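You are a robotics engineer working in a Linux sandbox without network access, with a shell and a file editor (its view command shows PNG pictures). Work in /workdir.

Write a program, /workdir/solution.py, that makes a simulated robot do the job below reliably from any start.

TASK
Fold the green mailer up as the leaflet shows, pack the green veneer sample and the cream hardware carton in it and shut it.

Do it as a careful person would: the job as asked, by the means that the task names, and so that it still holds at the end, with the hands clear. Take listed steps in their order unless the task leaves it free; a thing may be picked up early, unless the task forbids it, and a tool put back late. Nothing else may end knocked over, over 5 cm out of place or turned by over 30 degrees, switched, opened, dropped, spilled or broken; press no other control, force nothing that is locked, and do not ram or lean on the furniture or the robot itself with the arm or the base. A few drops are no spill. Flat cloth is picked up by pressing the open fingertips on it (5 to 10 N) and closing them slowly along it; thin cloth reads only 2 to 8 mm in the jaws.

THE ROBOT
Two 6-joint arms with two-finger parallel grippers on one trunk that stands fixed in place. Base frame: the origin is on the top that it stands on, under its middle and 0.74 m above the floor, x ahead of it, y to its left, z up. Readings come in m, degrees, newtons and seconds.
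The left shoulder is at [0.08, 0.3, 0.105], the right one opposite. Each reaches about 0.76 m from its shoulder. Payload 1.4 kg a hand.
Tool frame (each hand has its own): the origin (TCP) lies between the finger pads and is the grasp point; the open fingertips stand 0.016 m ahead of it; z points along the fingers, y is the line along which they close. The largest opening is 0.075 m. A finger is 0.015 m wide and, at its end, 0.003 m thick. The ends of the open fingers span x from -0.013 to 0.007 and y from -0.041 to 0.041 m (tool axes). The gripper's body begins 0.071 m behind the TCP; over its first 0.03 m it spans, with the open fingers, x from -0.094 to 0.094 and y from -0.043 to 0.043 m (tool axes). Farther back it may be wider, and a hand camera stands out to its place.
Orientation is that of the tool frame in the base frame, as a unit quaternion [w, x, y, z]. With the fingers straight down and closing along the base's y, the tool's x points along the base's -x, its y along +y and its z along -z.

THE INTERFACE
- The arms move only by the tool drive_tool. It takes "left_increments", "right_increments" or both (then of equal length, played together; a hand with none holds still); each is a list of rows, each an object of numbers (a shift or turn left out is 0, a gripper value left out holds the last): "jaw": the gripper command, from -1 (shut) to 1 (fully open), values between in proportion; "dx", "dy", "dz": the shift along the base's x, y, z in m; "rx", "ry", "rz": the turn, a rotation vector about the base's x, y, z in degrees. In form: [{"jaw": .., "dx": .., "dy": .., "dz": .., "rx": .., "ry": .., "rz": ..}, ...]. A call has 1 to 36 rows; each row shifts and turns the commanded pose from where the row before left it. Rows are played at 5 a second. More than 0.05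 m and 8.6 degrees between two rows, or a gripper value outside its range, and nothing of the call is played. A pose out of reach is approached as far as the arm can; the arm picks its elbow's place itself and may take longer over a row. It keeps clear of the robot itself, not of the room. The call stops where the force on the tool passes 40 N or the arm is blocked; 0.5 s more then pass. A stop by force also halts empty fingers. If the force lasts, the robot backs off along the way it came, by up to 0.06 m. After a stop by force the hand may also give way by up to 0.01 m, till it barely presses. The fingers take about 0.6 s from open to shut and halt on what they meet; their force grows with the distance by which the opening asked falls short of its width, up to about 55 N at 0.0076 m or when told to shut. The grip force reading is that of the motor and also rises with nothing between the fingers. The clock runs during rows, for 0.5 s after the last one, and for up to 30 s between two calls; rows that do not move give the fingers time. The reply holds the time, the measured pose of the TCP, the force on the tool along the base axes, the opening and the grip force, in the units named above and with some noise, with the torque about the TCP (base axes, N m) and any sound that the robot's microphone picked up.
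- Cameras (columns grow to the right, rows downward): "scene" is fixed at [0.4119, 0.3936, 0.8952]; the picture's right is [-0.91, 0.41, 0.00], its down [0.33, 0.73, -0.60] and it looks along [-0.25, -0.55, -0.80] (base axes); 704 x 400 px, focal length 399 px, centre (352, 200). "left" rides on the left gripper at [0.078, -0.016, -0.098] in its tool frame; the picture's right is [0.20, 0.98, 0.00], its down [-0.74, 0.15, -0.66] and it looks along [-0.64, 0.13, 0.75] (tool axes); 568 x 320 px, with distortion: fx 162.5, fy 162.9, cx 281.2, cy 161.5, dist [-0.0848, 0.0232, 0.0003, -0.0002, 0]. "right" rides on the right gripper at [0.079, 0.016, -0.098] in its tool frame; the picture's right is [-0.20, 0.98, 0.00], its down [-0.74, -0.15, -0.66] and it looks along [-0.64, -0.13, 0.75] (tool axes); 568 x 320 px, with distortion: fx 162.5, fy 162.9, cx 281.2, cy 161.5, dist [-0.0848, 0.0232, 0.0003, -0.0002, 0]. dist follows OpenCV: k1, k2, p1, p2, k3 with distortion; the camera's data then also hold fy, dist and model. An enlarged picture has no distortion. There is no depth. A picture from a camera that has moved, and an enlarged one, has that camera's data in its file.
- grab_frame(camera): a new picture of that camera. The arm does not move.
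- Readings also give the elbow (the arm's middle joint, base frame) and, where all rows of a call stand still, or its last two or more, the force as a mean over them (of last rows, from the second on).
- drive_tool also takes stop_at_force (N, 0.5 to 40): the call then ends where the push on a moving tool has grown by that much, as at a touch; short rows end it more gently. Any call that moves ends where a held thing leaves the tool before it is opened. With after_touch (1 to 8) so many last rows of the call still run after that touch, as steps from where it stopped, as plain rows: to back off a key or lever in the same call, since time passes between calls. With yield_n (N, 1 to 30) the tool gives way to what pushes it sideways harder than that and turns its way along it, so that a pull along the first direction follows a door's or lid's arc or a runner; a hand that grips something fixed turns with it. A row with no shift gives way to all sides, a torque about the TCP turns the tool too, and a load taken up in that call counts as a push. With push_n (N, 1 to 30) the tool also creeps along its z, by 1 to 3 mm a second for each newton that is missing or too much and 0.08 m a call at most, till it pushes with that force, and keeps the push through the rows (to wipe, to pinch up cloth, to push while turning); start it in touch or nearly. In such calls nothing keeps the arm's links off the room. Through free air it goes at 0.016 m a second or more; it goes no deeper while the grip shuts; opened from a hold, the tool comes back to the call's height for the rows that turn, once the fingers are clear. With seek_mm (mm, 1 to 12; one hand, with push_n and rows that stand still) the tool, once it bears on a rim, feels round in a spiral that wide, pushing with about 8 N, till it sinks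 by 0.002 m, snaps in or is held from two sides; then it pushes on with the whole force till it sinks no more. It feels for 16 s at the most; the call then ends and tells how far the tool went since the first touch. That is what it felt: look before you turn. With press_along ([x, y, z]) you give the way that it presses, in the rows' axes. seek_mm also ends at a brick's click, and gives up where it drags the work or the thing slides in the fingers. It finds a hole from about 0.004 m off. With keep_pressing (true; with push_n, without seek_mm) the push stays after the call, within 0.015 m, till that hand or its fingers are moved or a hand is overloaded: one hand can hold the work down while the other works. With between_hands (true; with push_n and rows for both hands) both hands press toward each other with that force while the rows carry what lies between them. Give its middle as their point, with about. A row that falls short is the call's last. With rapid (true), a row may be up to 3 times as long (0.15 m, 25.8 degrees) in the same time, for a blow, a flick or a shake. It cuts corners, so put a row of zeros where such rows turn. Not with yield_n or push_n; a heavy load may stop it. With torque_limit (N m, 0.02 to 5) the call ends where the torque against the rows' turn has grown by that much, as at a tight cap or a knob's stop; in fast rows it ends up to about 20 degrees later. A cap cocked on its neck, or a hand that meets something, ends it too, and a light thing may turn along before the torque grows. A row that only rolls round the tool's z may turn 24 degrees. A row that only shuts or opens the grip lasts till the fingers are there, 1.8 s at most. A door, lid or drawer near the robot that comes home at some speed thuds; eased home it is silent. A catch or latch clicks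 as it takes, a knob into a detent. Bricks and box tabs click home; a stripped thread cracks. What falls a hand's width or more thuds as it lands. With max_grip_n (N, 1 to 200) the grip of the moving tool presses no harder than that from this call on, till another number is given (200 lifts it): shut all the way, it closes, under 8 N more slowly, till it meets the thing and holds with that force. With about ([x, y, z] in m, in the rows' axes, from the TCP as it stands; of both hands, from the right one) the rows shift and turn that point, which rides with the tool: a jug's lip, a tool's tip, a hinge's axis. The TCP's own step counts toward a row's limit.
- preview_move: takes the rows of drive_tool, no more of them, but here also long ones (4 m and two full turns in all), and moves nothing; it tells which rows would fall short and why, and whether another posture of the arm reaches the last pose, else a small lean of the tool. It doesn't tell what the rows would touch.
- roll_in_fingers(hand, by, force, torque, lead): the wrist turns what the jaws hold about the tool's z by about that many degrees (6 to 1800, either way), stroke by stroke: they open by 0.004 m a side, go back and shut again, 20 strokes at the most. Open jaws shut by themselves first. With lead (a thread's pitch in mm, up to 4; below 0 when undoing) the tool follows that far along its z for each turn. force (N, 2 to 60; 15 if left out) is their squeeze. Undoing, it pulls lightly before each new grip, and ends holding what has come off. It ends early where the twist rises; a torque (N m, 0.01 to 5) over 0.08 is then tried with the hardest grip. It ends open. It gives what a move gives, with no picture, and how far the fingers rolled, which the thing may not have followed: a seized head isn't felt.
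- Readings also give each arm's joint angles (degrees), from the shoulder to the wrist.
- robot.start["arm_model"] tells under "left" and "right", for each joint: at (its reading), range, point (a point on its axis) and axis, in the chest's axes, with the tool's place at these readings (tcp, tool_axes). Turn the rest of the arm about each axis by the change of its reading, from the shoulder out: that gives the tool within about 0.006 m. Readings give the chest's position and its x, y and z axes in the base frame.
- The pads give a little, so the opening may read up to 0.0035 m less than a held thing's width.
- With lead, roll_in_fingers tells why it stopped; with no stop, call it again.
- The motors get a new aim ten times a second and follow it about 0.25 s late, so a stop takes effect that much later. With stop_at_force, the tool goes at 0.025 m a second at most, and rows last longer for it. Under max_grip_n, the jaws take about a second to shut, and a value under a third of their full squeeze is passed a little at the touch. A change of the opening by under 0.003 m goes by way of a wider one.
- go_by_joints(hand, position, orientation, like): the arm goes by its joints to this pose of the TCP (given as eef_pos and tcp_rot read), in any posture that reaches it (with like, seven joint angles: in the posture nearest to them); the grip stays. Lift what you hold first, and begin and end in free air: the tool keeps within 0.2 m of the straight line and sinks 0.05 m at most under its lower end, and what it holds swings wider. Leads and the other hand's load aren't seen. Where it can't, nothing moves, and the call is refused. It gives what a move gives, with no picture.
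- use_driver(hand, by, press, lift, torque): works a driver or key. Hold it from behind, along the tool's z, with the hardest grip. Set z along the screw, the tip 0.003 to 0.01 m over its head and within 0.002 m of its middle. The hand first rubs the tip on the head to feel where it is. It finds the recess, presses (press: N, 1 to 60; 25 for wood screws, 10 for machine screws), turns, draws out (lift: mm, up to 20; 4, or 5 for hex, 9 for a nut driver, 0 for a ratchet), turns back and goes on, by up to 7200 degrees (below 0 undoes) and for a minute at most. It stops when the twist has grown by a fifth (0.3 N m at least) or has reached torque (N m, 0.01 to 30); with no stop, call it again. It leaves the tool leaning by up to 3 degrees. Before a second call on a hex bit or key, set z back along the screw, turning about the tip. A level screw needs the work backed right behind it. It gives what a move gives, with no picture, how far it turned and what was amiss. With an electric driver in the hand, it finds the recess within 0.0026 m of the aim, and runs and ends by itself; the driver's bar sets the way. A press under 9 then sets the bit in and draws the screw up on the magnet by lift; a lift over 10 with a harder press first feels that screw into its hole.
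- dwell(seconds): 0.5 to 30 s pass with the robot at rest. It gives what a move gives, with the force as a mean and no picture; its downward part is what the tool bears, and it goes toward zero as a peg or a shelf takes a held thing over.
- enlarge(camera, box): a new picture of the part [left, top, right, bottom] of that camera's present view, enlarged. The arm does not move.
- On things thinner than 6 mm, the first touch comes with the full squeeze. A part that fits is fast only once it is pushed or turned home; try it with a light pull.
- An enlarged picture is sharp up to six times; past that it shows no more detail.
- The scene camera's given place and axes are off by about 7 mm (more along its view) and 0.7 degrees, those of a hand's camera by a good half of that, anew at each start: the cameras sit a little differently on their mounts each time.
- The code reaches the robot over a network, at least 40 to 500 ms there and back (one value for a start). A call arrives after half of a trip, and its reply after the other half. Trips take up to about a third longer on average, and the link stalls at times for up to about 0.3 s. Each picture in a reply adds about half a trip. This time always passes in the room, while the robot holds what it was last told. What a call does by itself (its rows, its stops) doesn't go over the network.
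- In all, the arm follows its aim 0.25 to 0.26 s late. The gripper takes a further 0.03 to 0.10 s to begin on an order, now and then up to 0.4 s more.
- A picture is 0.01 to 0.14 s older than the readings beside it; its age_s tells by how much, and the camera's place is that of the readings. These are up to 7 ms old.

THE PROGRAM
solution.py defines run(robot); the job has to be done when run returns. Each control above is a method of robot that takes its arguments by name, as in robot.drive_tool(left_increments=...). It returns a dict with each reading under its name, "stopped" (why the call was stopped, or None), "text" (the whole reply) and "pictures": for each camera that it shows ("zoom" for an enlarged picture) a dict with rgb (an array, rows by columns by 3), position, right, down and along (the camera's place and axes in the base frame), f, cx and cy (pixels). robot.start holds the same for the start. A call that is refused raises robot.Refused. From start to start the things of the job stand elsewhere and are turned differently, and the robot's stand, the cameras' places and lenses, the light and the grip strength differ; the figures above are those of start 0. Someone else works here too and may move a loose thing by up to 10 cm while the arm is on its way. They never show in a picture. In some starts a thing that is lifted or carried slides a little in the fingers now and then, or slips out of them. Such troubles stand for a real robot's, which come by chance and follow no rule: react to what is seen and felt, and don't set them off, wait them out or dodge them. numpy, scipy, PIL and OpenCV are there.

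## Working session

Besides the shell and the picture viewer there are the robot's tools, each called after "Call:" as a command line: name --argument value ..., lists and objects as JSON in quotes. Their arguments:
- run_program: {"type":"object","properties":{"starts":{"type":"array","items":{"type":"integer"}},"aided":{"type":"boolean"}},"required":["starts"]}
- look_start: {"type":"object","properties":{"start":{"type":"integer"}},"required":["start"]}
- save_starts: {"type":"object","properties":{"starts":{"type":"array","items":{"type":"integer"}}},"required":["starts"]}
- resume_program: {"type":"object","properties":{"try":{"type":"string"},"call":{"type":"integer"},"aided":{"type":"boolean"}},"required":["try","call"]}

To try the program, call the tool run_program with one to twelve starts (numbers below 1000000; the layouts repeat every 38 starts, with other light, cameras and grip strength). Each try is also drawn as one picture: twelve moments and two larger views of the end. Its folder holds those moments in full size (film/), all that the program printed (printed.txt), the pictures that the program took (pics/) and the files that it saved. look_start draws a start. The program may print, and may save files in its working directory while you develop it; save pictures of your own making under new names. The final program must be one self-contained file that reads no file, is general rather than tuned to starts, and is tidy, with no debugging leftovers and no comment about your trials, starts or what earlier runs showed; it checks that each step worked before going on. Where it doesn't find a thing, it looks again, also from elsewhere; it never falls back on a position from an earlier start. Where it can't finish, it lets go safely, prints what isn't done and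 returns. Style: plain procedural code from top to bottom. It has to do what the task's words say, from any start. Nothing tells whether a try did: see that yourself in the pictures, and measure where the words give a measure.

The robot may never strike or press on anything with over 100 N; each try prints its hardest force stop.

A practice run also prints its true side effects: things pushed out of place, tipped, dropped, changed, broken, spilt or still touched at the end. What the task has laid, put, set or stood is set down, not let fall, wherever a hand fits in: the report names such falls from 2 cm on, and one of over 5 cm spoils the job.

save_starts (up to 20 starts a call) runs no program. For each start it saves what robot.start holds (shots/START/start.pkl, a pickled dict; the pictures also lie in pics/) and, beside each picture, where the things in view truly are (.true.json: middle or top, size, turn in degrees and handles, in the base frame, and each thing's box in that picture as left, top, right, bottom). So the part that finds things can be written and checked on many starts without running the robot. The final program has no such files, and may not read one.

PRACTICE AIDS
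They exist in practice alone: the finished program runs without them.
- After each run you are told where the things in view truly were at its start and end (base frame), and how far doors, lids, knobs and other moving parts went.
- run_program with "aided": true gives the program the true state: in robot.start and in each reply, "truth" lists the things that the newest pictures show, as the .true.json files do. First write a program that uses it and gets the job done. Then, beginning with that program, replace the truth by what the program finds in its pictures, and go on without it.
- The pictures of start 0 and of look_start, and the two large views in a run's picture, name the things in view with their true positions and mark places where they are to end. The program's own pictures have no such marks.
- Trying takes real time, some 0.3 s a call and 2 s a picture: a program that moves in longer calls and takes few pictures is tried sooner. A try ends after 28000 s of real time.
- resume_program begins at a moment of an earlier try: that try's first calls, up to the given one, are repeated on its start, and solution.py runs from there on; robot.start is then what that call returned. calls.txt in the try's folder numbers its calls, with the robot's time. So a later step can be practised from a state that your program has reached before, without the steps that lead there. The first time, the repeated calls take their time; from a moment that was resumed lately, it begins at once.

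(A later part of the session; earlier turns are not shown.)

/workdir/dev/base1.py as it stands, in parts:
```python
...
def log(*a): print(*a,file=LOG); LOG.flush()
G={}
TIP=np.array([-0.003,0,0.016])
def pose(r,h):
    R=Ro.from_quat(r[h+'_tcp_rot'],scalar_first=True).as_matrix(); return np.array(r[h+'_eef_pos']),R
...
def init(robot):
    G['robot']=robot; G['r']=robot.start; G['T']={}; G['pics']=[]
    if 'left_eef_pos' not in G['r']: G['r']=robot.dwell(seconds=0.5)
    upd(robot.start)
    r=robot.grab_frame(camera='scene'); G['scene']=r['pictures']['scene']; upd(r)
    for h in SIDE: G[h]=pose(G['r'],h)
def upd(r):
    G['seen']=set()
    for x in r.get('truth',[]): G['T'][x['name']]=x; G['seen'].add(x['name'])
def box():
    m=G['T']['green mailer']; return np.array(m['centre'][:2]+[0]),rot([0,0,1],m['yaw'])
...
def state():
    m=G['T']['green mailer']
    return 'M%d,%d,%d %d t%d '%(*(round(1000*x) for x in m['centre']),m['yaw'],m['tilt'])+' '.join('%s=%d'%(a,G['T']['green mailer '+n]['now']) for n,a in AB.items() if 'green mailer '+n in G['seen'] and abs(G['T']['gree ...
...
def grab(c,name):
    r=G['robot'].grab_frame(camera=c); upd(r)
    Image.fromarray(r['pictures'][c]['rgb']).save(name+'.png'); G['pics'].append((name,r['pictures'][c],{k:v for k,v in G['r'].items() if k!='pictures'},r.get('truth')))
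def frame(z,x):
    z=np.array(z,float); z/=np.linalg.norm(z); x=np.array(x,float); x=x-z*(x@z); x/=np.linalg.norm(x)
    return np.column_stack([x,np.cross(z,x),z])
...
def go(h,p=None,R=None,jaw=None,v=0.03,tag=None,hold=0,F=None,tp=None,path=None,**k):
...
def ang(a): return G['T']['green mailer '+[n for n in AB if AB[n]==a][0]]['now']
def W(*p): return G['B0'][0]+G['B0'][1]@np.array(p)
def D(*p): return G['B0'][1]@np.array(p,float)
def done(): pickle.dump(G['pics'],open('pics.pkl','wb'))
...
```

```bash
cd /workdir && ./lg
```

```text
hold l 8 cmd [10 -5 10] at [6.6 -0.8 7.2] F [0.5 -0.9 19.] m40 M247,-19,2 49 t0 
3 -1 7 down r 12 cmd [-30 -128 1] at [-29.1 -128. 1.3] F [0.5 -0.4 4.] m29 M247,-19,2 49 t0 
push r 14 cmd [-30 -118 1] at [-29. -119.9 1.8] F [0.5 -8.7 3.3] m30 M247,-19,2 49 t0 
lift8 r 16 cmd [-30 -117 10] at [-29.2 -119.9 7.8] F [-0.4 -7.2 -1.8] m28 M247,-19,2 49 t0 F=5
lift16 r 18 cmd [-30 -116 18] at [-29.3 -118.7 14.1] F [-0.6 -7.6 -2.6] m26 M247,-19,2 49 t0 F=11
lift20 r 20 cmd [-30 -114 22] at [-36.9 -83.4 21.8] F [-0.2 0.3 -0.6] m25 M246,-19,2 49 t0 
lift25 r 21 cmd [-30 -112 27] at [-36.4 -81.7 29.] F [-0.4 -0.3 -0.5] m24 M246,-19,2 49 t0 
off r 23 cmd [-30 -135 20] at [-31.6 -134.1 21.1] F [-0.2 0.1 -0.] m26 M246,-19,2 49 t0 
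3 -1 11 down r 26 cmd [-30 -128 1] at [-29.7 -128.5 1.6] F [0.2 -0.2 3.1] m29 M246,-19,2 49 t0 
push r 28 cmd [-30 -118 1] at [-31. -114.6 1.8] F [-0.9 -10.6 1.5] m29 M244,-16,2 49 t0 
lift8 r 30 cmd [-30 -117 10] at [-31.9 -112.6 9.] F [-0.5 -10.7 -1.6] m26 M242,-15,2 48 t0 F=6 ro=0
lift16 r 32 cmd [-30 -116 18] at [-31.8 -111.5 15.3] F [-0.6 -10.3 -2.1] m25 M242,-15,2 48 t0 F=12 ro=0
lift20 r 34 cmd [-30 -114 22] at [-39.2 -64.2 27.8] F [-0.3 -0.1 -0.3] m24 M242,-15,2 48 t0 ro=0
lift25 r 35 cmd [-30 -112 27] at [-39.9 -61.6 33.6] F [0.6 -0.1 -0.2] m23 M242,-15,2 48 t0 ro=0
off r 37 cmd [-30 -135 20] at [-31.1 -132.2 22.] F [-1. 0.2 -0.] m24 M242,-15,2 48 t0 ro=0
```

```bash
cd /workdir
cat > dev/e7.py <<'E'
def run(robot):
    init(robot); G['B0']=box()
    go('right',W(0.03,0,0.08),frame(D(0.3,0,-1),D(-1,0,0)),jaw=1)
    go('right',W(0.03,0,0.02)); go('right',W(0.03,0,0.006),v=0.005); go('right',F=-15*Z,hold=2,tag='hold')
    S=lambda a:np.sin(np.radians(a)); C=lambda a:np.cos(np.radians(a))
    arc=lambda a,r,dz=0:W(0.0985+r*C(a),0,dz+r*S(a))
    Rt=lambda t:frame(D(-S(t),-0.1,-C(t)),D(0,1,0))
    h='left'; f=3.5
    def attempt(amax):
        go(h,arc(0,0.14,0.03),Rt(3),jaw=-1)
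        go(h,arc(0,0.14,0.002),F=-2*Z,v=0.005,hold=2,tag='down')
        go(h,arc(0,0.129,0.002),F=D(-f,0,-2),v=0.003,hold=2,tag='push')
        for a in range(8,amax+1,8):
            go(h,arc(a,0.129,0.002),Rt(3-a/2),F=D(-f*C(a),0,1-f*S(a)),v=0.004,hold=2,tag=f'lift{a}')
        go(h,arc(a,0.15),hold=2,tag='off')
        return ang('ro')
    for amax in (16,32,48):
        a=attempt(amax)
        if a>3: break
    grab(h,'l0')
    if a>3:
        go(h,arc(2,0.15),Rt(30),hold=2,tag='off')
        go(h,arc(2,0.11),v=0.008,tag='in')
        for a,r in ((8,0.07),(3,0.13),(10,0.04),(3,0.12),(30,0.04),(70,0.04),(10,0.07),(60,0.04),(90,0.04),(20,0.06),(70,0.04),(110,0.04),(30,0.06)): go(h,arc(a,r),v=0.008,hold=3,tag=str(a))
        grab(h,'l4')
        G['r']=robot.dwell(seconds=20); upd(G['r']); log(state())
    done()
E
cat dev/kin.py dev/base1.py dev/e7.py > solution.py
```

```text
(no output)
```

Call:
run_program --starts '[26]' --aided true

```text
start 26: the program ran to its end; ended at 95 s after 37 calls; force stops 0; side effects: sample box is still touched; picture: runs/011_start26/film.png
truly, at the start (base frame, m): green mailer middle [0.246, -0.018, 0.002], turned 49.0 degrees; green veneer sample middle [0.312, -0.277, 0.008], turned -155.0 degrees; green mailer inside top [0.243, -0.016, 0.003], turned 49.0 degrees; cream hardware carton middle [0.254, 0.339, 0.009], turned 5.0 degrees; green mailer right inner wall middle [0.373, 0.131, 0.002], turned to 0.0 degrees (shut 90.0, open 0.0); green mailer right wall top middle [0.352, 0.105, 0.002], turned to 0.0 degrees (shut 90.0, open 0.0); green mailer left front ear middle [0.233, -0.165, 0.002], turned to -0.0 degrees (shut 90.0, open 0.0); green mailer right back ear middle [0.259,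 0.128, 0.002], turned to 0.0 degrees (shut 90.0, open 0.0); green mailer right outer wall middle [0.33, 0.08, 0.002], turned to -0.0 degrees (shut 90.0, open 0.0); green mailer front wall middle [0.312, -0.075, 0.002], turned to 0.0 degrees (shut 90.0, open 0.0); green mailer right lid wing middle [0.186, 0.177, 0.002], turned to 0.0 degrees (shut 90.0, open 0.0); green mailer right front ear middle [0.389, 0.017, 0.002], turned to -0.0 degrees (shut 90.0, open 0.0); green mailer left outer wall middle [0.162, -0.116, 0.002], turned to -0.0 degrees (shut 90.0, open 0.0); green mailer left wall top middle [0.14, -0.142, 0.002], turned to 0.0 degrees (shut 90.0, open 0.0); green mailer left inner wall middle [0.118, -0.167, 0.002], turned to 0.0 degrees (shut 90.0, open 0.0); green mailer back wall middle [0.18, 0.038, 0.002], turned to -0.0 degrees (shut 90.0, open 0.0)
truly, at the end (base frame, m): green mailer middle [0.238, -0.036, 0.002], turned 49.0 degrees; green veneer sample middle [0.312, -0.277, 0.008], turned -155.0 degrees; green mailer inside top [0.235, -0.033, 0.003], turned 49.0 degrees; cream hardware carton middle [0.254, 0.339, 0.009], turned 5.0 degrees; green mailer right wall top middle [0.344, 0.084, 0.02], turned to -3.5 degrees (shut 90.0, open 0.0); green mailer right inner wall middle [0.365, 0.108, 0.011], turned to -31.4 degrees (shut 90.0, open 0.0); green mailer right outer wall middle [0.322, 0.06, 0.01], turned to 16.8 degrees (shut 90.0, open 0.0); green mailer back wall middle [0.172, 0.022, 0.002], turned to 0.0 degrees (shut 90.0, open 0.0); green mailer front wall middle [0.303, -0.093, 0.002], turned to 0.6 degrees (shut 90.0, open 0.0); green mailer right back ear middle [0.253, 0.111, 0.002], turned to 0.2 degrees (shut 90.0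, open 0.0); green mailer right front ear middle [0.381, -0.003, 0.002], turned to 0.0 degrees (shut 90.0, open 0.0); green mailer left outer wall middle [0.152, -0.133, 0.002], turned to 0.1 degrees (shut 90.0, open 0.0); green mailer left back ear middle [0.094, -0.069, 0.002], turned to 0.1 degrees (shut 90.0, open 0.0); green mailer left front ear middle [0.222, -0.182, 0.002], turned to 0.0 degrees (shut 90.0, open 0.0); green mailer lid middle [0.108, 0.078, 0.002], turned to -0.1 degrees (shut 90.0, open 0.0); green mailer right lid wing middle [0.18, 0.161, 0.002], turned to 0.1 degrees (shut 90.0, open 0.0)
truly, parts that move: green mailer right inner wall turns from 90 (shut) to 0 (open) degrees: 0 at the start, -74.9 to 10 on the way, -31.4 at the end; green mailer right wall top turns from 90 (shut) to 0 (open) degrees: 0 at the start, -15.6 to 11 on the way, -3.5 at the end; green mailer left front ear turns from 90 (shut) to 0 (open) degrees: -0 at the start, -0 to -0 on the way, 0 at the end; green mailer right back ear turns from 90 (shut) to 0 (open) degrees: 0 at the start, 0 to 0.3 on the way, 0.2 at the end; green mailer right outer wall turns from 90 (shut) to 0 (open) degrees: -0 at the start, -0 to 46.8 on the way, 16.8 at the end; green mailer front wall turns from 90 (shut) to 0 (open) degrees: 0 at the start, 0 to 0.6 on the way, 0.6 at the end; green mailer right lid wing turns from 90 (shut) to 0 (open) degrees: 0 at the start, 0 to 0.2 on the way, 0.1 at the end; green mailer right front ear turns from 90 (shut) to 0 (open) degrees: -0 at the start, -0 to -0 on the way, 0 at the end
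```

```bash
cd /workdir && ./lg
```

```text
hold r 7 cmd [30 0 6] at [28.5 0.8 9.3] F [0.5 1.6 16.8] m47 M246,-18,2 49 t0 
down l 12 cmd [238 0 2] at [238.5 0.8 1.] F [0.1 -0.3 2.1] m29 M246,-18,2 49 t0 
push l 14 cmd [228 0 2] at [221. -0.5 1.] F [3.1 -0.9 2.2] m33 M246,-18,2 49 t0 
lift8 l 16 cmd [226 0 20] at [210.8 3. 16.8] F [0. 0.1 -0.1] m31 M246,-18,2 49 t0 rt=1 ri=1
lift16 l 18 cmd [223 0 38] at [204.8 2.6 32.1] F [-0.3 0.1 -0.4] m29 M246,-18,2 49 t0 rt=1 ri=1
off l 19 cmd [243 0 41] at [241.3 -1.6 43.3] F [-0.5 0.8 -0.3] m29 M246,-18,2 49 t0 rt=1 ri=1
down l 22 cmd [238 0 2] at [237.4 0.7 1.1] F [-0.2 0.7 1.3] m29 M246,-18,2 49 t0 rt=1 ri=1
push l 24 cmd [228 0 2] at [221. -0. 1.] F [3. -0.3 1.6] m33 M246,-19,2 50 t0 rt=1 ri=1
lift8 l 26 cmd [226 0 20] at [220.1 -0.5 16.9] F [2.1 0.1 -0.6] m31 M246,-19,2 50 t0 ro=5 rt=3 ri=2
lift16 l 28 cmd [223 0 38] at [216. -1.2 34.1] F [2.5 0.2 -0.5] m29 M246,-19,2 50 t0 ro=9 rt=6 ri=6
lift24 l 30 cmd [216 0 54] at [210.3 -1.3 49.5] F [2.5 -0.2 -0.6] m27 M246,-19,2 50 t0 ro=13 rt=9 ri=8
lift32 l 32 cmd [208 0 70] at [201.8 -1.9 65.1] F [1.8 -0.4 -0.2] m25 M246,-19,2 50 t0 ro=20 rt=11 ri=10
off l 34 cmd [226 0 79] at [223. -0.3 77.3] F [0.1 0.5 -0.6] m24 M246,-19,2 50 t0 ro=3 rt=-1 ri=0
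off l 37 cmd [248 0 5] at [247.4 -0.4 6.4] F [-0.7 1.3 0.] m14 M246,-19,2 50 t0 ro=3 rt=-1 ri=0
in l 38 cmd [208 0 4] at [220.3 -1.1 1.4] F [3.4 -0.5 0.2] m15 M246,-19,2 50 t0 ro=2 rt=-1 ri=-1
8 l 41 cmd [168 0 10] at [207.6 -6.7 0.8] F [9.1 0.5 0.9] m21 M242,-28,2 49 t0 F=0 ro=7 rt=-6 ri=-6
3 l 44 cmd [228 0 7] at [229.9 1.7 7.2] F [-0.7 0.5 -0.1] m17 M242,-28,2 49 t0 F=0 ro=5 rt=-1 ri=-1
10 l 48 cmd [138 0 7] at [163.8 -5.3 4.2] F [5.2 0.4 0.4] m18 M237,-36,2 49 t0 F=0 ro=46 rt=-15 ri=-74
3 l 51 cmd [218 0 6] at [219.6 0.2 5.6] F [-0.4 0.6 0.2] m18 M237,-36,2 49 t0 F=0 ro=20 rt=-5 ri=-36
30 l 54 cmd [133 0 20] at [147.5 -3.9 20.6] F [4.2 0. 2.5] m19 M237,-36,2 49 t0 F=0 ro=20 rt=-5 ri=-36
70 l 57 cmd [112 0 38] at [116.3 -1. 33.2] F [0.5 -0.5 -0.3] m26 M237,-36,2 49 t0 F=0 ro=18 rt=-4 ri=-33
10 l 59 cmd [167 0 12] at [167.3 0.7 12.1] F [-0.6 0.9 0.1] m24 M237,-36,2 49 t0 F=0 ro=16 rt=-3 ri=-31
60 l 62 cmd [119 0 35] at [120.6 0.1 31.3] F [0.5 -0.4 0.] m25 M237,-36,2 49 t0 F=0 ro=16 rt=-3 ri=-31
90 l 64 cmd [98 0 40] at [100.6 0.8 36.4] F [0.2 -0.2 -0.3] m27 M237,-36,2 49 t0 F=0 ro=16 rt=-3 ri=-31
20 l 67 cmd [155 0 21] at [154. -0.1 19.8] F [-0.7 1.1 -0.2] m24 M237,-36,2 49 t0 F=0 ro=16 rt=-3 ri=-31
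70 l 69 cmd [112 0 38] at [113.6 1.2 34.2] F [0.6 -0.1 0.2] m25 M237,-36,2 49 t0 F=0 ro=16 rt=-3 ri=-31
110 l 71 cmd [85 0 38] at [92.3 0.1 34.3] F [0.3 -1.2 0.3] m27 M237,-36,2 49 t0 F=0 ro=16 rt=-3 ri=-31 left hand out of reach, approached as far as the arm can: row 4 (row 4: the arm would meet the other arm; short by 0.006 m and 0.0 degrees)
30 l 74 cmd [150 0 30] at [148. -0.4 32.8] F [-0.5 1.1 0.1] m23 M237,-36,2 49 t0 F=0 ro=16 rt=-3 ri=-31
M238,-36,2 49 t0 F=0 ro=16 rt=-3 ri=-31
```

```bash
cd /workdir && cat > dev/e8.py <<'E'
def wait(s,tag=''):
    G['r']=G['robot'].dwell(seconds=s); upd(G['r']); log(tag,'wait',s,G['r']['time'],ang('ro'),ang('rt'),ang('ri'),np.round(G['B0'][1].T@G['r']['left_mean force'],2))
def run(robot):
    init(robot); G['B0']=box()
    go('right',W(-0.075,0,0.08),frame(D(0.35,0,-1),D(-1,0,0)),jaw=1)
    go('right',W(-0.075,0,0.02)); go('right',W(-0.075,0,0.008),v=0.005); go('right',F=-20*Z,hold=2,tag='hold')
    S=lambda a:np.sin(np.radians(a)); C=lambda a:np.cos(np.radians(a))
    arc=lambda a,r,dz=0:W(0.0985+r*C(a),0,dz+r*S(a))
    Rt=lambda t:frame(D(-S(t),0,-C(t)),D(0,1,0))
    h='left'; f=3.5
    def attempt(amax):
        go(h,arc(0,0.14,0.03),Rt(3),jaw=-1)
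        go(h,arc(0,0.14,0.001),F=-2*Z,v=0.005)
        go(h,arc(0,0.125,0.001),F=D(-f,0,-2),v=0.003,hold=2)
        go(h,path=[(arc(a,0.124,0.001),Rt(3-a/2),D(-f*C(a),0,1-f*S(a))) for a in range(8,amax+1,8)],v=0.006,tag='lift')
        go(h,arc(amax,0.15),hold=2,tag='off')
        return ang('ro')
    for amax in (56,56,56):
        a=attempt(amax)
        if a>6: break
    if a>6:
        go(h,arc(3,0.15),Rt(35))
        go(h,arc(4,0.09),v=0.008,tag='in')
        a0=10
        for a,t in ((55,0.5),(85,0.5),(85,0.5),(85,30),(115,0.5),(145,0.5),(170,0.5),(176,0.5),(176,30)):
            go(h,path=[(arc(x,0.05),Rt(35 if x<100 else 35-(x-100)/3),None) for x in np.linspace(a0,a,12)],v=0.02); wait(t,f'at{a}')
            a0=a*0.35-8
            go(h,path=[(arc(x,0.05),Rt(50 if x<60 else 35),None) for x in np.linspace(a,a0,8)]+[(arc(a0/2,0.1),None,None)],v=0.02); wait(0.5); wait(10)
        wait(30); log(state())
    done()
E
cat dev/kin.py dev/base1.py dev/e8.py > solution.py
```

```text
(no output)
```

Call:
run_program --starts '[26]' --aided true

```text
start 26: the program ran to its end; ended at 43 s after 20 calls; force stops 0; side effects: sample box is still touched; picture: runs/012_start26/film.png
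truly, at the start (base frame, m): green mailer middle [0.246, -0.018, 0.002], turned 49.0 degrees; green veneer sample middle [0.312, -0.277, 0.008], turned -155.0 degrees; green mailer inside top [0.243, -0.016, 0.003], turned 49.0 degrees; cream hardware carton middle [0.254, 0.339, 0.009], turned 5.0 degrees; green mailer right inner wall middle [0.373, 0.131, 0.002], turned to 0.0 degrees (shut 90.0, open 0.0); green mailer right wall top middle [0.352, 0.105, 0.002], turned to 0.0 degrees (shut 90.0, open 0.0); green mailer left front ear middle [0.233, -0.165, 0.002], turned to -0.0 degrees (shut 90.0, open 0.0); green mailer right back ear middle [0.259, 0.128, 0.002], turned to 0.0 degrees (shut 90.0, open 0.0); green mailer right outer wall middle [0.33, 0.08, 0.002], turned to -0.0 degrees (shut 90.0, open 0.0); green mailer front wall middle [0.312, -0.075, 0.002], turned to 0.0 degrees (shut 90.0, open 0.0); green mailer right lid wing middle [0.186, 0.177, 0.002], turned to 0.0 degrees (shut 90.0, open 0.0); green mailer right front ear middle [0.389, 0.017, 0.002], turned to -0.0 degrees (shut 90.0, open 0.0); green mailer left outer wall middle [0.162, -0.116, 0.002], turned to -0.0 degrees (shut 90.0, open 0.0); green mailer left wall top middle [0.14, -0.142, 0.002], turned to 0.0 degrees (shut 90.0, open 0.0); green mailer left inner wall middle [0.118, -0.167, 0.002], turned to 0.0 degrees (shut 90.0, open 0.0); green mailer back wall middle [0.18, 0.038, 0.002], turned to -0.0 degrees (shut 90.0, open 0.0)
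truly, at the end (base frame, m): green mailer middle [0.246, -0.019, 0.002], turned 50.0 degrees; green veneer sample middle [0.312, -0.277, 0.008], turned -155.0 degrees; green mailer inside top [0.243, -0.016, 0.003], turned 50.0 degrees; cream hardware carton middle [0.254, 0.339, 0.009], turned 5.0 degrees; green mailer left outer wall middle [0.162, -0.117, 0.002], turned to 0.1 degrees (shut 90.0, open 0.0); green mailer left wall top middle [0.14, -0.143, 0.002], turned to -0.0 degrees (shut 90.0, open 0.0); green mailer left back ear middle [0.103, -0.055, 0.002], turned to 0.0 degrees (shut 90.0, open 0.0); green mailer left front ear middle [0.234, -0.165, 0.002], turned to 0.1 degrees (shut 90.0, open 0.0); green mailer left inner wall middle [0.119, -0.168, 0.002], turned to -0.0 degrees (shut 90.0, open 0.0); green mailer back wall middle [0.179, 0.038, 0.002], turned to -0.0 degrees (shut 90.0, open 0.0); green mailer front wall middle [0.312, -0.075, 0.002], turned to 0.0 degrees (shut 90.0, open 0.0); green mailer right inner wall middle [0.372, 0.131, 0.002], turned to 0.1 degrees (shut 90.0, open 0.0); green mailer right wall top middle [0.351, 0.106, 0.002], turned to -0.1 degrees (shut 90.0, open 0.0); green mailer right outer wall middle [0.329, 0.08, 0.002], turned to 0.0 degrees (shut 90.0, open 0.0); green mailer right back ear middle [0.258, 0.128, 0.002], turned to -0.0 degrees (shut 90.0, open 0.0); green mailer right front ear middle [0.389, 0.018, 0.002], turned to -0.0 degrees (shut 90.0, open 0.0)
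truly, parts that move: green mailer right inner wall turns from 90 (shut) to 0 (open) degrees: 0 at the start, -0.1 to 0.1 on the way, 0.1 at the end; green mailer right wall top turns from 90 (shut) to 0 (open) degrees: 0 at the start, -0.2 to 0 on the way, -0.1 at the end; green mailer left front ear turns from 90 (shut) to 0 (open) degrees: -0 at the start, -0 to 0.1 on the way, 0.1 at the end; green mailer right back ear turns from 90 (shut) to 0 (open) degrees: 0 at the start, 0 to 0 on the way, -0 at the end; green mailer right outer wall turns from 90 (shut) to 0 (open) degrees: -0 at the start, -0 to 0.2 on the way, 0 at the end; green mailer front wall turns from 90 (shut) to 0 (open) degrees: 0 at the start, 0 to 0 on the way, 0 at the end; green mailer right lid wing turns from 90 (shut) to 0 (open) degrees: 0 at the start, 0 to 0 on the way, 0 at the end; green mailer right front ear turns from 90 (shut) to 0 (open) degrees: -0 at the start, -0 to -0 on the way, -0 at the end
```

```bash
cd /workdir && ./lg
```

```text
hold r 8 cmd [-75 0 8] at [-78. -0. 7.3] F [0.5 2.8 19.8] m36 M246,-18,2 49 t0 
lift l 18 cmd [168 0 104] at [156.9 -1.2 96.5] F [-0.2 -0.4 0.6] m10 M246,-18,2 50 t0 
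off l 20 cmd [182 0 124] at [180.8 0.2 121.6] F [0.3 0.5 -0.3] m6 M246,-18,2 50 t0 
lift l 30 cmd [168 0 104] at [157. -0.9 96.2] F [0.3 1.7 -0.8] m10 M246,-18,2 50 t0 
off l 31 cmd [182 0 124] at [181. -0.2 121.5] F [0.5 0.5 -0.6] m6 M246,-18,2 50 t0 
lift l 42 cmd [168 0 104] at [156.7 -1.2 97.6] F [0.1 2.2 -0.4] m10 M246,-19,2 50 t0 
off l 43 cmd [182 0 124] at [180.7 -0.4 121.] F [-0.4 0.6 -0.1] m6 M246,-19,2 50 t0 
```

```bash
cd /workdir && cat > dev/e9.py <<'E'
def run(robot):
    init(robot); G['B0']=box()
    go('right',W(0.0,0,0.08),frame(D(0.35,0,-1),D(-1,0,0)),jaw=1)
    go('right',W(0.0,0,0.02)); go('right',W(0.0,0,0.008),v=0.005); go('right',F=-20*Z,hold=2,tag='hold')
    S=lambda a:np.sin(np.radians(a)); C=lambda a:np.cos(np.radians(a))
    arc=lambda a,r,dz=0:W(0.0985+r*C(a),0,dz+r*S(a))
    h='left'
    def attempt(kind,t,f):
        G['B0']=box()
        z=D(-S(t),0,-C(t))
        if kind=='outer': R=frame(z,D(0,1,0)); jaw=-1; tp=TIP+[0,0.003*np.sign(R[:,1]@D(-1,0,0)),0]
        if kind=='outer1': R=frame(z,D(0,1,0)); jaw=0; tp=TIP+[0,0.0217*np.sign(R[:,1]@D(-1,0,0)),0]
        if kind=='pad': R=frame(z,D(0,1,0)); jaw=1; tp=TIP+[0,-0.0375*np.sign(R[:,1]@D(-1,0,0)),0]
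        if kind=='x': R=frame(z,D(-1,0,0)); jaw=-1; tp=np.array([0.007,0,0.016])
        go(h,arc(0,0.138,0.02),R,jaw=jaw,tp=tp)
        go(h,arc(0,0.138,0.001),F=-2*Z,v=0.005)
        loc=lambda:1000*G['B0'][1].T@(pose(G['r'],h)[0]+pose(G['r'],h)[1]@tp-G['B0'][0])
        p0=loc()
        go(h,arc(0,0.126,0.001),F=D(-f,0,-2),v=0.003,hold=1); p1=loc(); f1=G['B0'][1].T@G['r']['left_contact_force']
        go(h,path=[(arc(a,0.126,0.001),None,D(-f*C(a),0,1-f*S(a))) for a in (1,9)],v=0.004); p2=loc()
        hh=61.2*S(ang('ro'))+6.5*S(ang('ro')+ang('rt'))+58.6*S(ang('ro')+ang('rt')+ang('ri'))
        log(kind,t,f,'z0 %.1f u %.1f z %.1f F %.1f | dz %.1f edge %.1f'%(p0[2],p1[0],p1[2],f1[0],p2[2]-p0[2],hh))
        go(h,arc(9,0.145))
    grab('scene','s')
    for kind,ts in (('outer',(-10,-3,4,11,18)),('outer1',(-3,)),('pad',(4,8,14,22,30)),('x',(-15,-9,-3,3,9))):
        for t in ts:
            for f in (3,6): attempt(kind,t,f)
    done()
E
cat dev/kin.py dev/base1.py dev/e9.py > solution.py
```

```text
(no output)
```

Call:
run_program --starts '[26]' --aided true

```text
start 26: the program ran to its end; ended at 243 s after 166 calls; force stops 0; side effects: sample box is still touched; picture: runs/013_start26/film.png
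truly, at the start (base frame, m): green mailer middle [0.246, -0.018, 0.002], turned 49.0 degrees; green veneer sample middle [0.312, -0.277, 0.008], turned -155.0 degrees; green mailer inside top [0.243, -0.016, 0.003], turned 49.0 degrees; cream hardware carton middle [0.254, 0.339, 0.009], turned 5.0 degrees; green mailer right inner wall middle [0.373, 0.131, 0.002], turned to 0.0 degrees (shut 90.0, open 0.0); green mailer right wall top middle [0.352, 0.105, 0.002], turned to 0.0 degrees (shut 90.0, open 0.0); green mailer left front ear middle [0.233, -0.165, 0.002], turned to -0.0 degrees (shut 90.0, open 0.0); green mailer right back ear middle [0.259, 0.128, 0.002], turned to 0.0 degrees (shut 90.0, open 0.0); green mailer right outer wall middle [0.33, 0.08, 0.002], turned to -0.0 degrees (shut 90.0, open 0.0); green mailer front wall middle [0.312, -0.075, 0.002], turned to 0.0 degrees (shut 90.0, open 0.0); green mailer right lid wing middle [0.186, 0.177, 0.002], turned to 0.0 degrees (shut 90.0, open 0.0); green mailer right front ear middle [0.389, 0.017, 0.002], turned to -0.0 degrees (shut 90.0, open 0.0); green mailer left outer wall middle [0.162, -0.116, 0.002], turned to -0.0 degrees (shut 90.0, open 0.0); green mailer left wall top middle [0.14, -0.142, 0.002], turned to 0.0 degrees (shut 90.0, open 0.0); green mailer left inner wall middle [0.118, -0.167, 0.002], turned to 0.0 degrees (shut 90.0, open 0.0); green mailer back wall middle [0.18, 0.038, 0.002], turned to -0.0 degrees (shut 90.0, open 0.0)
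truly, at the end (base frame, m): green mailer middle [0.246, -0.021, 0.002], turned 50.0 degrees; green veneer sample middle [0.312, -0.277, 0.008], turned -155.0 degrees; green mailer inside top [0.243, -0.018, 0.003], turned 50.0 degrees; cream hardware carton middle [0.254, 0.339, 0.009], turned 5.0 degrees; green mailer right inner wall middle [0.373, 0.129, 0.003], turned to 0.8 degrees (shut 90.0, open 0.0); green mailer back wall middle [0.179, 0.036, 0.002], turned to -0.0 degrees (shut 90.0, open 0.0); green mailer front wall middle [0.312, -0.077, 0.002], turned to 0.2 degrees (shut 90.0, open 0.0); green mailer right wall top middle [0.351, 0.104, 0.002], turned to 0.9 degrees (shut 90.0, open 0.0); green mailer left outer wall middle [0.163, -0.119, 0.002], turned to 0.0 degrees (shut 90.0, open 0.0); green mailer right outer wall middle [0.329, 0.078, 0.002], turned to 0.2 degrees (shut 90.0, open 0.0); green mailer left back ear middle [0.103, -0.057, 0.002], turned to 0.0 degrees (shut 90.0, open 0.0); green mailer left front ear middle [0.234, -0.167, 0.002], turned to 0.0 degrees (shut 90.0, open 0.0); green mailer right back ear middle [0.258, 0.126, 0.002], turned to 0.0 degrees (shut 90.0, open 0.0); green mailer right front ear middle [0.389, 0.016, 0.002], turned to 0.0 degrees (shut 90.0, open 0.0); green mailer lid middle [0.114, 0.091, 0.002], turned to -0.0 degrees (shut 90.0, open 0.0); green mailer left inner wall middle [0.119, -0.17, 0.002], turned to -0.0 degrees (shut 90.0, open 0.0)
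truly, parts that move: green mailer right inner wall turns from 90 (shut) to 0 (open) degrees: 0 at the start, 0 to 5.6 on the way, 0.8 at the end; green mailer right wall top turns from 90 (shut) to 0 (open) degrees: 0 at the start, 0 to 6 on the way, 0.9 at the end; green mailer left front ear turns from 90 (shut) to 0 (open) degrees: -0 at the start, -0 to -0 on the way, 0 at the end; green mailer right back ear turns from 90 (shut) to 0 (open) degrees: 0 at the start, 0 to 0 on the way, 0 at the end; green mailer right outer wall turns from 90 (shut) to 0 (open) degrees: -0 at the start, -0 to 5.8 on the way, 0.2 at the end; green mailer front wall turns from 90 (shut) to 0 (open) degrees: 0 at the start, 0 to 0.2 on the way, 0.2 at the end; green mailer right lid wing turns from 90 (shut) to 0 (open) degrees: 0 at the start, 0 to 0 on the way, -0 at the end; green mailer right front ear turns from 90 (shut) to 0 (open) degrees: -0 at the start, -0 to -0 on the way, 0 at the end
```

```bash
cd /workdir && ./lg
```

```text
hold r 8 cmd [0 0 8] at [-3.5 1.4 8.] F [0.5 2.8 20.7] m50 M246,-18,2 49 t0 
outer -10 3 z0 0.7 u 224.4 z 0.9 F 1.9 | dz 17.1 edge 15.7
outer -10 6 z0 0.8 u 217.3 z 0.8 F 6.0 | dz 16.3 edge 17.7
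outer -3 3 z0 0.4 u 221.5 z 0.4 F 2.6 | dz 16.9 edge 16.4
outer -3 6 z0 0.3 u 217.0 z 0.3 F 5.1 | dz 17.1 edge 18.5
outer 4 3 z0 -0.3 u 218.9 z 0.2 F 2.1 | dz 18.3 edge 18.4
outer 4 6 z0 0.2 u 217.6 z -0.2 F 5.9 | dz 17.9 edge 18.9
outer 11 3 z0 -0.5 u 218.7 z 0.0 F 3.2 | dz 20.3 edge 2.9
outer 11 6 z0 -0.4 u 217.3 z 0.2 F 4.1 | dz 20.3 edge 21.0
outer 18 3 z0 -0.8 u 218.7 z -0.4 F 3.0 | dz 23.2 edge 3.1
outer 18 6 z0 -0.7 u 217.1 z -0.1 F 5.8 | dz 19.6 edge 20.8
outer1 -3 3 z0 -0.5 u 220.6 z -0.2 F 3.7 | dz 18.0 edge 18.1
outer1 -3 6 z0 -0.4 u 218.8 z 0.3 F 4.8 | dz 19.0 edge 19.2
pad 4 3 z0 1.4 u 222.5 z 1.5 F 3.1 | dz 15.6 edge 16.0
pad 4 6 z0 1.1 u 216.9 z 1.2 F 5.0 | dz 16.4 edge 17.4
pad 8 3 z0 0.9 u 221.7 z 1.4 F 3.8 | dz 16.2 edge 16.4
pad 8 6 z0 1.2 u 217.2 z 1.1 F 5.4 | dz 15.8 edge 17.2
pad 14 3 z0 0.6 u 220.6 z 0.8 F 3.5 | dz 16.7 edge 17.2
pad 14 6 z0 0.7 u 217.5 z 1.0 F 6.6 | dz 16.8 edge 17.9
pad 22 3 z0 0.1 u 219.2 z 0.4 F 3.3 | dz 19.4 edge 3.4
pad 22 6 z0 0.1 u 217.4 z 0.2 F 4.8 | dz 19.0 edge 21.8
pad 30 3 z0 -0.5 u 220.2 z -0.3 F 2.9 | dz 22.3 edge 2.6
pad 30 6 z0 -0.1 u 217.9 z -0.0 F 5.7 | dz 20.0 edge 24.4
x -15 3 z0 0.7 u 222.4 z 0.8 F 2.3 | dz 18.5 edge 18.5
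x -15 6 z0 0.8 u 220.6 z 0.6 F 5.7 | dz 17.7 edge 18.7
x -9 3 z0 0.3 u 221.8 z -0.1 F 3.1 | dz 18.1 edge 18.7
x -9 6 z0 -0.6 u 220.2 z -0.3 F 7.4 | dz 19.5 edge 18.9
x -3 3 z0 -1.6 u 221.3 z -1.0 F 3.4 | dz 19.7 edge 19.2
x -3 6 z0 -0.8 u 219.9 z -0.9 F 6.7 | dz 19.3 edge 19.6
x 3 3 z0 -0.8 u 220.9 z -0.6 F 3.8 | dz 20.6 edge 0.9
x 3 6 z0 -0.6 u 219.8 z -0.4 F 5.8 | dz 22.1 edge 3.6
x 9 3 z0 -0.6 u 220.5 z -0.2 F 3.4 | dz 22.3 edge 2.3
x 9 6 z0 -0.8 u 219.5 z 0.0 F 6.6 | dz 23.6 edge 2.3
```

```bash
cd /workdir
sed -i 's/Rt(3)/Rt(-5)/; s/Rt(3-a\/2)/Rt(-5-a\/3)/; s/f=3.5/f=4.5/' dev/e8.py && cat dev/kin.py dev/base1.py dev/e8.py > solution.py
```

```text
(no output)
```

Call:
run_program --starts '[26]' --aided true

```text
start 26: the program ran to its end; ended at 316 s after 68 calls; force stops 0; side effects: sample box is still touched; picture: runs/014_start26/film.png
truly, at the start (base frame, m): green mailer middle [0.246, -0.018, 0.002], turned 49.0 degrees; green veneer sample middle [0.312, -0.277, 0.008], turned -155.0 degrees; green mailer inside top [0.243, -0.016, 0.003], turned 49.0 degrees; cream hardware carton middle [0.254, 0.339, 0.009], turned 5.0 degrees; green mailer right inner wall middle [0.373, 0.131, 0.002], turned to 0.0 degrees (shut 90.0, open 0.0); green mailer right wall top middle [0.352, 0.105, 0.002], turned to 0.0 degrees (shut 90.0, open 0.0); green mailer left front ear middle [0.233, -0.165, 0.002], turned to -0.0 degrees (shut 90.0, open 0.0); green mailer right back ear middle [0.259, 0.128, 0.002], turned to 0.0 degrees (shut 90.0, open 0.0); green mailer right outer wall middle [0.33, 0.08, 0.002], turned to -0.0 degrees (shut 90.0, open 0.0); green mailer front wall middle [0.312, -0.075, 0.002], turned to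 0.0 degrees (shut 90.0, open 0.0); green mailer right lid wing middle [0.186, 0.177, 0.002], turned to 0.0 degrees (shut 90.0, open 0.0); green mailer right front ear middle [0.389, 0.017, 0.002], turned to -0.0 degrees (shut 90.0, open 0.0); green mailer left outer wall middle [0.162, -0.116, 0.002], turned to -0.0 degrees (shut 90.0, open 0.0); green mailer left wall top middle [0.14, -0.142, 0.002], turned to 0.0 degrees (shut 90.0, open 0.0); green mailer left inner wall middle [0.118, -0.167, 0.002], turned to 0.0 degrees (shut 90.0, open 0.0); green mailer back wall middle [0.18, 0.038, 0.002], turned to -0.0 degrees (shut 90.0, open 0.0)
truly, at the end (base frame, m): green mailer middle [0.247, -0.02, 0.002], turned 50.0 degrees; green veneer sample middle [0.312, -0.277, 0.008], turned -155.0 degrees; green mailer inside top [0.244, -0.018, 0.003], turned 50.0 degrees; cream hardware carton middle [0.254, 0.339, 0.009], turned 5.0 degrees; green mailer left outer wall middle [0.164, -0.12, 0.002], turned to 0.4 degrees (shut 90.0, open 0.0); green mailer right wall top middle [0.313, 0.059, 0.066], turned to 15.8 degrees (shut 90.0, open 0.0); green mailer right outer wall middle [0.312, 0.058, 0.032], turned to 84.2 degrees (shut 90.0, open 0.0); green mailer left wall top middle [0.143, -0.146, 0.002], turned to -0.0 degrees (shut 90.0, open 0.0); green mailer right inner wall middle [0.309, 0.055, 0.098], turned to 1.0 degrees (shut 90.0, open 0.0); green mailer left back ear middle [0.104, -0.058, 0.002], turned to 0.6 degrees (shut 90.0, open 0.0); green mailer left front ear middle [0.236, -0.167, 0.002], turned to 0.6 degrees (shut 90.0, open 0.0); green mailer left inner wall middle [0.121, -0.171, 0.002], turned to -0.0 degrees (shut 90.0, open 0.0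); green mailer right front ear middle [0.389, 0.017, 0.002], turned to 0.0 degrees (shut 90.0, open 0.0); green mailer right back ear middle [0.258, 0.126, 0.002], turned to -0.0 degrees (shut 90.0, open 0.0); green mailer back wall middle [0.18, 0.035, 0.002], turned to -0.0 degrees (shut 90.0, open 0.0); green mailer front wall middle [0.313, -0.076, 0.002], turned to 0.0 degrees (shut 90.0, open 0.0)
truly, parts that move: green mailer right inner wall turns from 90 (shut) to 0 (open) degrees: 0 at the start, -1.6 to 12.8 on the way, 1 at the end; green mailer right wall top turns from 90 (shut) to 0 (open) degrees: 0 at the start, -0.7 to 37.6 on the way, 15.8 at the end; green mailer left front ear turns from 90 (shut) to 0 (open) degrees: -0 at the start, -0 to 0.8 on the way, 0.6 at the end; green mailer right back ear turns from 90 (shut) to 0 (open) degrees: 0 at the start, 0 to 0 on the way, -0 at the end; green mailer right outer wall turns from 90 (shut) to 0 (open) degrees: -0 at the start, -0 to 141.5 on the way, 84.2 at the end; green mailer front wall turns from 90 (shut) to 0 (open) degrees: 0 at the start, 0 to 0.1 on the way, 0 at the end; green mailer right lid wing turns from 90 (shut) to 0 (open) degrees: 0 at the start, 0 to 0 on the way, 0 at the end; green mailer right front ear turns from 90 (shut) to 0 (open) degrees: -0 at the start, -0 to -0 on the way, 0 at the end
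```

```bash
cd /workdir && ./lg
```

```text
hold r 8 cmd [-75 0 8] at [-77.8 1.4 8.] F [0.4 2.4 19.6] m36 M246,-18,2 49 t0 
lift l 18 cmd [168 0 104] at [153. -2. 94.] F [-0.1 -0.1 0.5] m10 M246,-18,2 50 t0 ro=0 rt=0 ri=0
off l 20 cmd [182 0 124] at [180.5 -0.9 120.8] F [0.3 -0.4 0.1] m5 M246,-18,2 50 t0 ro=0 rt=0 ri=0
lift l 30 cmd [168 0 104] at [152.8 -1.6 93.] F [-0.2 2.1 -1.1] m10 M246,-19,2 50 t0 rt=7 ri=-1
off l 31 cmd [182 0 124] at [180.3 -0.8 119.6] F [-0.3 0.6 -0.3] m5 M246,-19,2 50 t0 rt=7 ri=-1
lift l 42 cmd [168 0 104] at [159.1 -3.7 94.8] F [2.3 1.2 0.8] m10 M246,-19,2 50 t0 ro=32 rt=37 ri=12
off l 43 cmd [182 0 124] at [178.5 -0.6 120.1] F [-0.4 0.9 -0.2] m5 M246,-19,2 50 t0 ro=7 rt=13
in l 48 cmd [188 0 6] at [190.7 -0.4 2.1] F [1.2 -0.7 0.1] m2 M246,-19,2 50 t0 ro=12 rt=19 ri=2
at55 wait 0.5 52.3 44.9 23.2 4.6 [1.52 -0.21 -0.6]
None l 56 cmd [198 0 10] at [179.2 -4.7 6.1] F [-0.8 1.8 0.2] m-5 M246,-19,2 50 t0 lfe=0 lbe=0 lo=0 ro=20 rt=16 ri=1 left hand out of reach, approached as far as the arm can: row 13 (row 13: joint 4 at its end (1 is at the shoulder); short by 0.018 m and 0.0 degrees)
 wait 0.5 56.7 20.9 16.3 1.4 [-0.75 0.68 -0.17]
 wait 10 67.4 20.8 16.3 1.3 [-0.53 0.6 -0.09]
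at85 wait 0.5 72.1 72.6 16.4 1.4 [2.08 -0.83 0.13]
None l 75 cmd [197 0 19] at [164.4 1.7 19.] F [-0.3 1.4 0.1] m-6 M246,-19,2 50 t0 lfe=0 lbe=0 lo=0 ro=35 rt=16 ri=1 left hand out of reach, approached as far as the arm can: row 12 (row 12: joint 4 at its end (1 is at the shoulder); short by 0.014 m and 0.0 degrees)
 wait 0.5 76.3 35.5 16.2 1.3 [-0.64 0.73 0.03]
 wait 10 87.0 35.4 16.2 1.3 [-0.47 0.63 -0.01]
at85 wait 0.5 91.7 71.7 16.3 1.3 [1.64 -0.73 0.01]
None l 95 cmd [197 0 19] at [168.2 -0.3 16.8] F [-1.1 0.8 -1.4] m-6 M246,-19,2 50 t0 lfe=0 lbe=0 lo=0 ro=37 rt=16 ri=1 left hand out of reach, approached as far as the arm can: row 12 (row 12: joint 4 at its end (1 is at the shoulder); short by 0.013 m and 0.0 degrees)
 wait 0.5 96.0 37.4 16.2 1.2 [-0.66 0.45 0.24]
 wait 10 106.6 37.4 16.2 1.2 [-0.55 0.54 -0.03]
at85 wait 30 140.7 75.0 16.4 1.3 [1.67 -0.7 -0.12]
None l 144 cmd [197 0 19] at [165.1 1.5 19.4] F [-0.3 1.2 0.4] m-6 M246,-19,2 50 t0 lfe=0 lbe=0 lo=0 ro=41 rt=16 ri=1 left hand out of reach, approached as far as the arm can: row 12 (row 12: joint 4 at its end (1 is at the shoulder); short by 0.014 m and 0.0 degrees)
 wait 0.5 145.0 41.4 16.3 1.3 [-0.35 -0. 0.22]
 wait 10 155.6 41.4 16.2 1.3 [-0.33 0.31 -0.01]
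at115 wait 0.5 160.2 102.0 16.2 1.2 [1.37 -0.65 0.26]
None l 163 cmd [195 0 28] at [157.7 -0.8 25.6] F [0.6 -1.6 0.2] m-7 M246,-20,2 50 t0 lfe=0 lbe=0 lo=0 ro=52 rt=16 ri=1 left hand out of reach, approached as far as the arm can: row 12 (row 12: joint 4 at its end (1 is at the shoulder); short by 0.019 m and 0.0 degrees)
 wait 0.5 164.5 52.0 16.2 1.2 [-0.3 0.28 -0.12]
 wait 10 175.2 52.0 16.1 1.2 [-0.32 0.41 -0.11]
at145 wait 0.5 179.8 136.0 16.0 1.1 [0.92 -1.06 1.43]
None l 183 cmd [192 0 36] at [153.5 1.1 34.2] F [-1.5 1.5 1.1] m-8 M246,-20,2 50 t0 lfe=0 lbe=0 lo=0 ro=72 rt=16 ri=1 left hand out of reach, approached as far as the arm can: row 14 (row 14: joint 4 at its end (1 is at the shoulder); short by 0.02 m and 0.0 degrees)
 wait 0.5 184.5 72.9 16.0 1.1 [-0.66 0.83 -0.21]
 wait 10 195.2 72.9 16.0 1.1 [-0.46 0.54 -0.1]
at170 wait 0.5 199.8 140.9 16.0 1.1 [3.23 -0.74 9.37]
None l 204 cmd [189 0 43] at [148.4 1.8 40.2] F [0.9 -0.7 -0.3] m-9 M247,-20,2 50 t0 lfe=0 lbe=0 lo=0 ro=80 rt=16 ri=1 left hand out of reach, approached as far as the arm can: row 15 (row 15: joint 4 at its end (1 is at the shoulder); short by 0.021 m and 0.0 degrees)
 wait 0.5 204.6 80.1 16.0 1.1 [-0.11 0.04 0.04]
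 wait 10 215.3 80.1 16.0 1.1 [-0.11 -0.12 0.04]
at176 wait 0.5 220.0 141.5 15.9 1.1 [3.73 -2.05 14.05]
None l 224 cmd [188 0 45] at [147.4 0.1 40.5] F [-1.2 -0.1 0.3] m-9 M247,-20,2 50 t0 lfe=0 lbe=0 lo=0 ro=82 rt=15 ri=1 left hand out of reach, approached as far as the arm can: row 15 (row 15: joint 4 at its end (1 is at the shoulder); short by 0.021 m and 0.0 degrees)
 wait 0.5 224.8 82.8 15.9 1.1 [-0.76 0.42 -0.18]
 wait 10 235.4 82.8 15.9 1.1 [-0.39 0.55 -0.06]
at176 wait 30 269.6 141.4 15.9 1.0 [3.77 -0.89 12.81]
None l 273 cmd [188 0 45] at [147.2 0.5 40.1] F [-0.9 0.6 0.2] m-9 M247,-20,2 50 t0 lfe=0 lbe=0 lo=0 ro=84 rt=15 ri=1 left hand out of reach, approached as far as the arm can: row 15 (row 15: joint 4 at its end (1 is at the shoulder); short by 0.021 m and 0.0 degrees)
 wait 0.5 274.4 84.2 15.9 1.0 [-0.69 0.43 -0.06]
 wait 10 285.1 84.2 15.8 1.0 [-0.48 0.55 -0.01]
 wait 30 315.7 84.2 15.8 1.0 [-0.31 0.43 -0.06]
M247,-20,2 50 t0 lfe=0 lbe=0 ro=84 rt=15 ri=1
```

```bash
cd /workdir
cat > tmp/top.py <<'E'
import pickle, numpy as np, cv2, sys
ids=list(range(38)); s=140; tiles=[]
xs=np.arange(0.9,-0.45,-1/s); ys=np.arange(0.8,-0.85,-1/s)
Y,X=np.meshgrid(ys,xs); P=np.stack([X,Y,0*X],-1)
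for i in ids:
    p=pickle.load(open(f'shots/{i}/start.pkl','rb'))['pictures']['scene']
    d=P-p['position']; z=d@p['along']; mx=(p['cx']+p['f']*(d@p['right'])/z).astype(np.float32); my=(p['cy']+p['f']*(d@p['down'])/z).astype(np.float32)
    im=cv2.remap(cv2.GaussianBlur(p['rgb'],(0,0),1),mx,my,cv2.INTER_LINEAR)[...,::-1].copy()
    for x,y in ((0,0),(0.06,0.3),(0.06,-0.3)): cv2.circle(im,(int((0.8-y)*s),int((0.9-x)*s)),6,(0,0,255),1)
    cv2.drawMarker(im,(int(0.8*s),int(0.6*s)),(255,0,0),0,8)
    cv2.putText(im,str(i),(3,14),0,0.5,(0,255,255),1); tiles.append(im)
tiles+=[0*im]*4
cv2.imwrite('tmp/a.png',np.vstack([np.hstack(tiles[k:k+7]) for k in range(0,42,7)]))
E
python3 tmp/top.py
```

```text
(no output)
```

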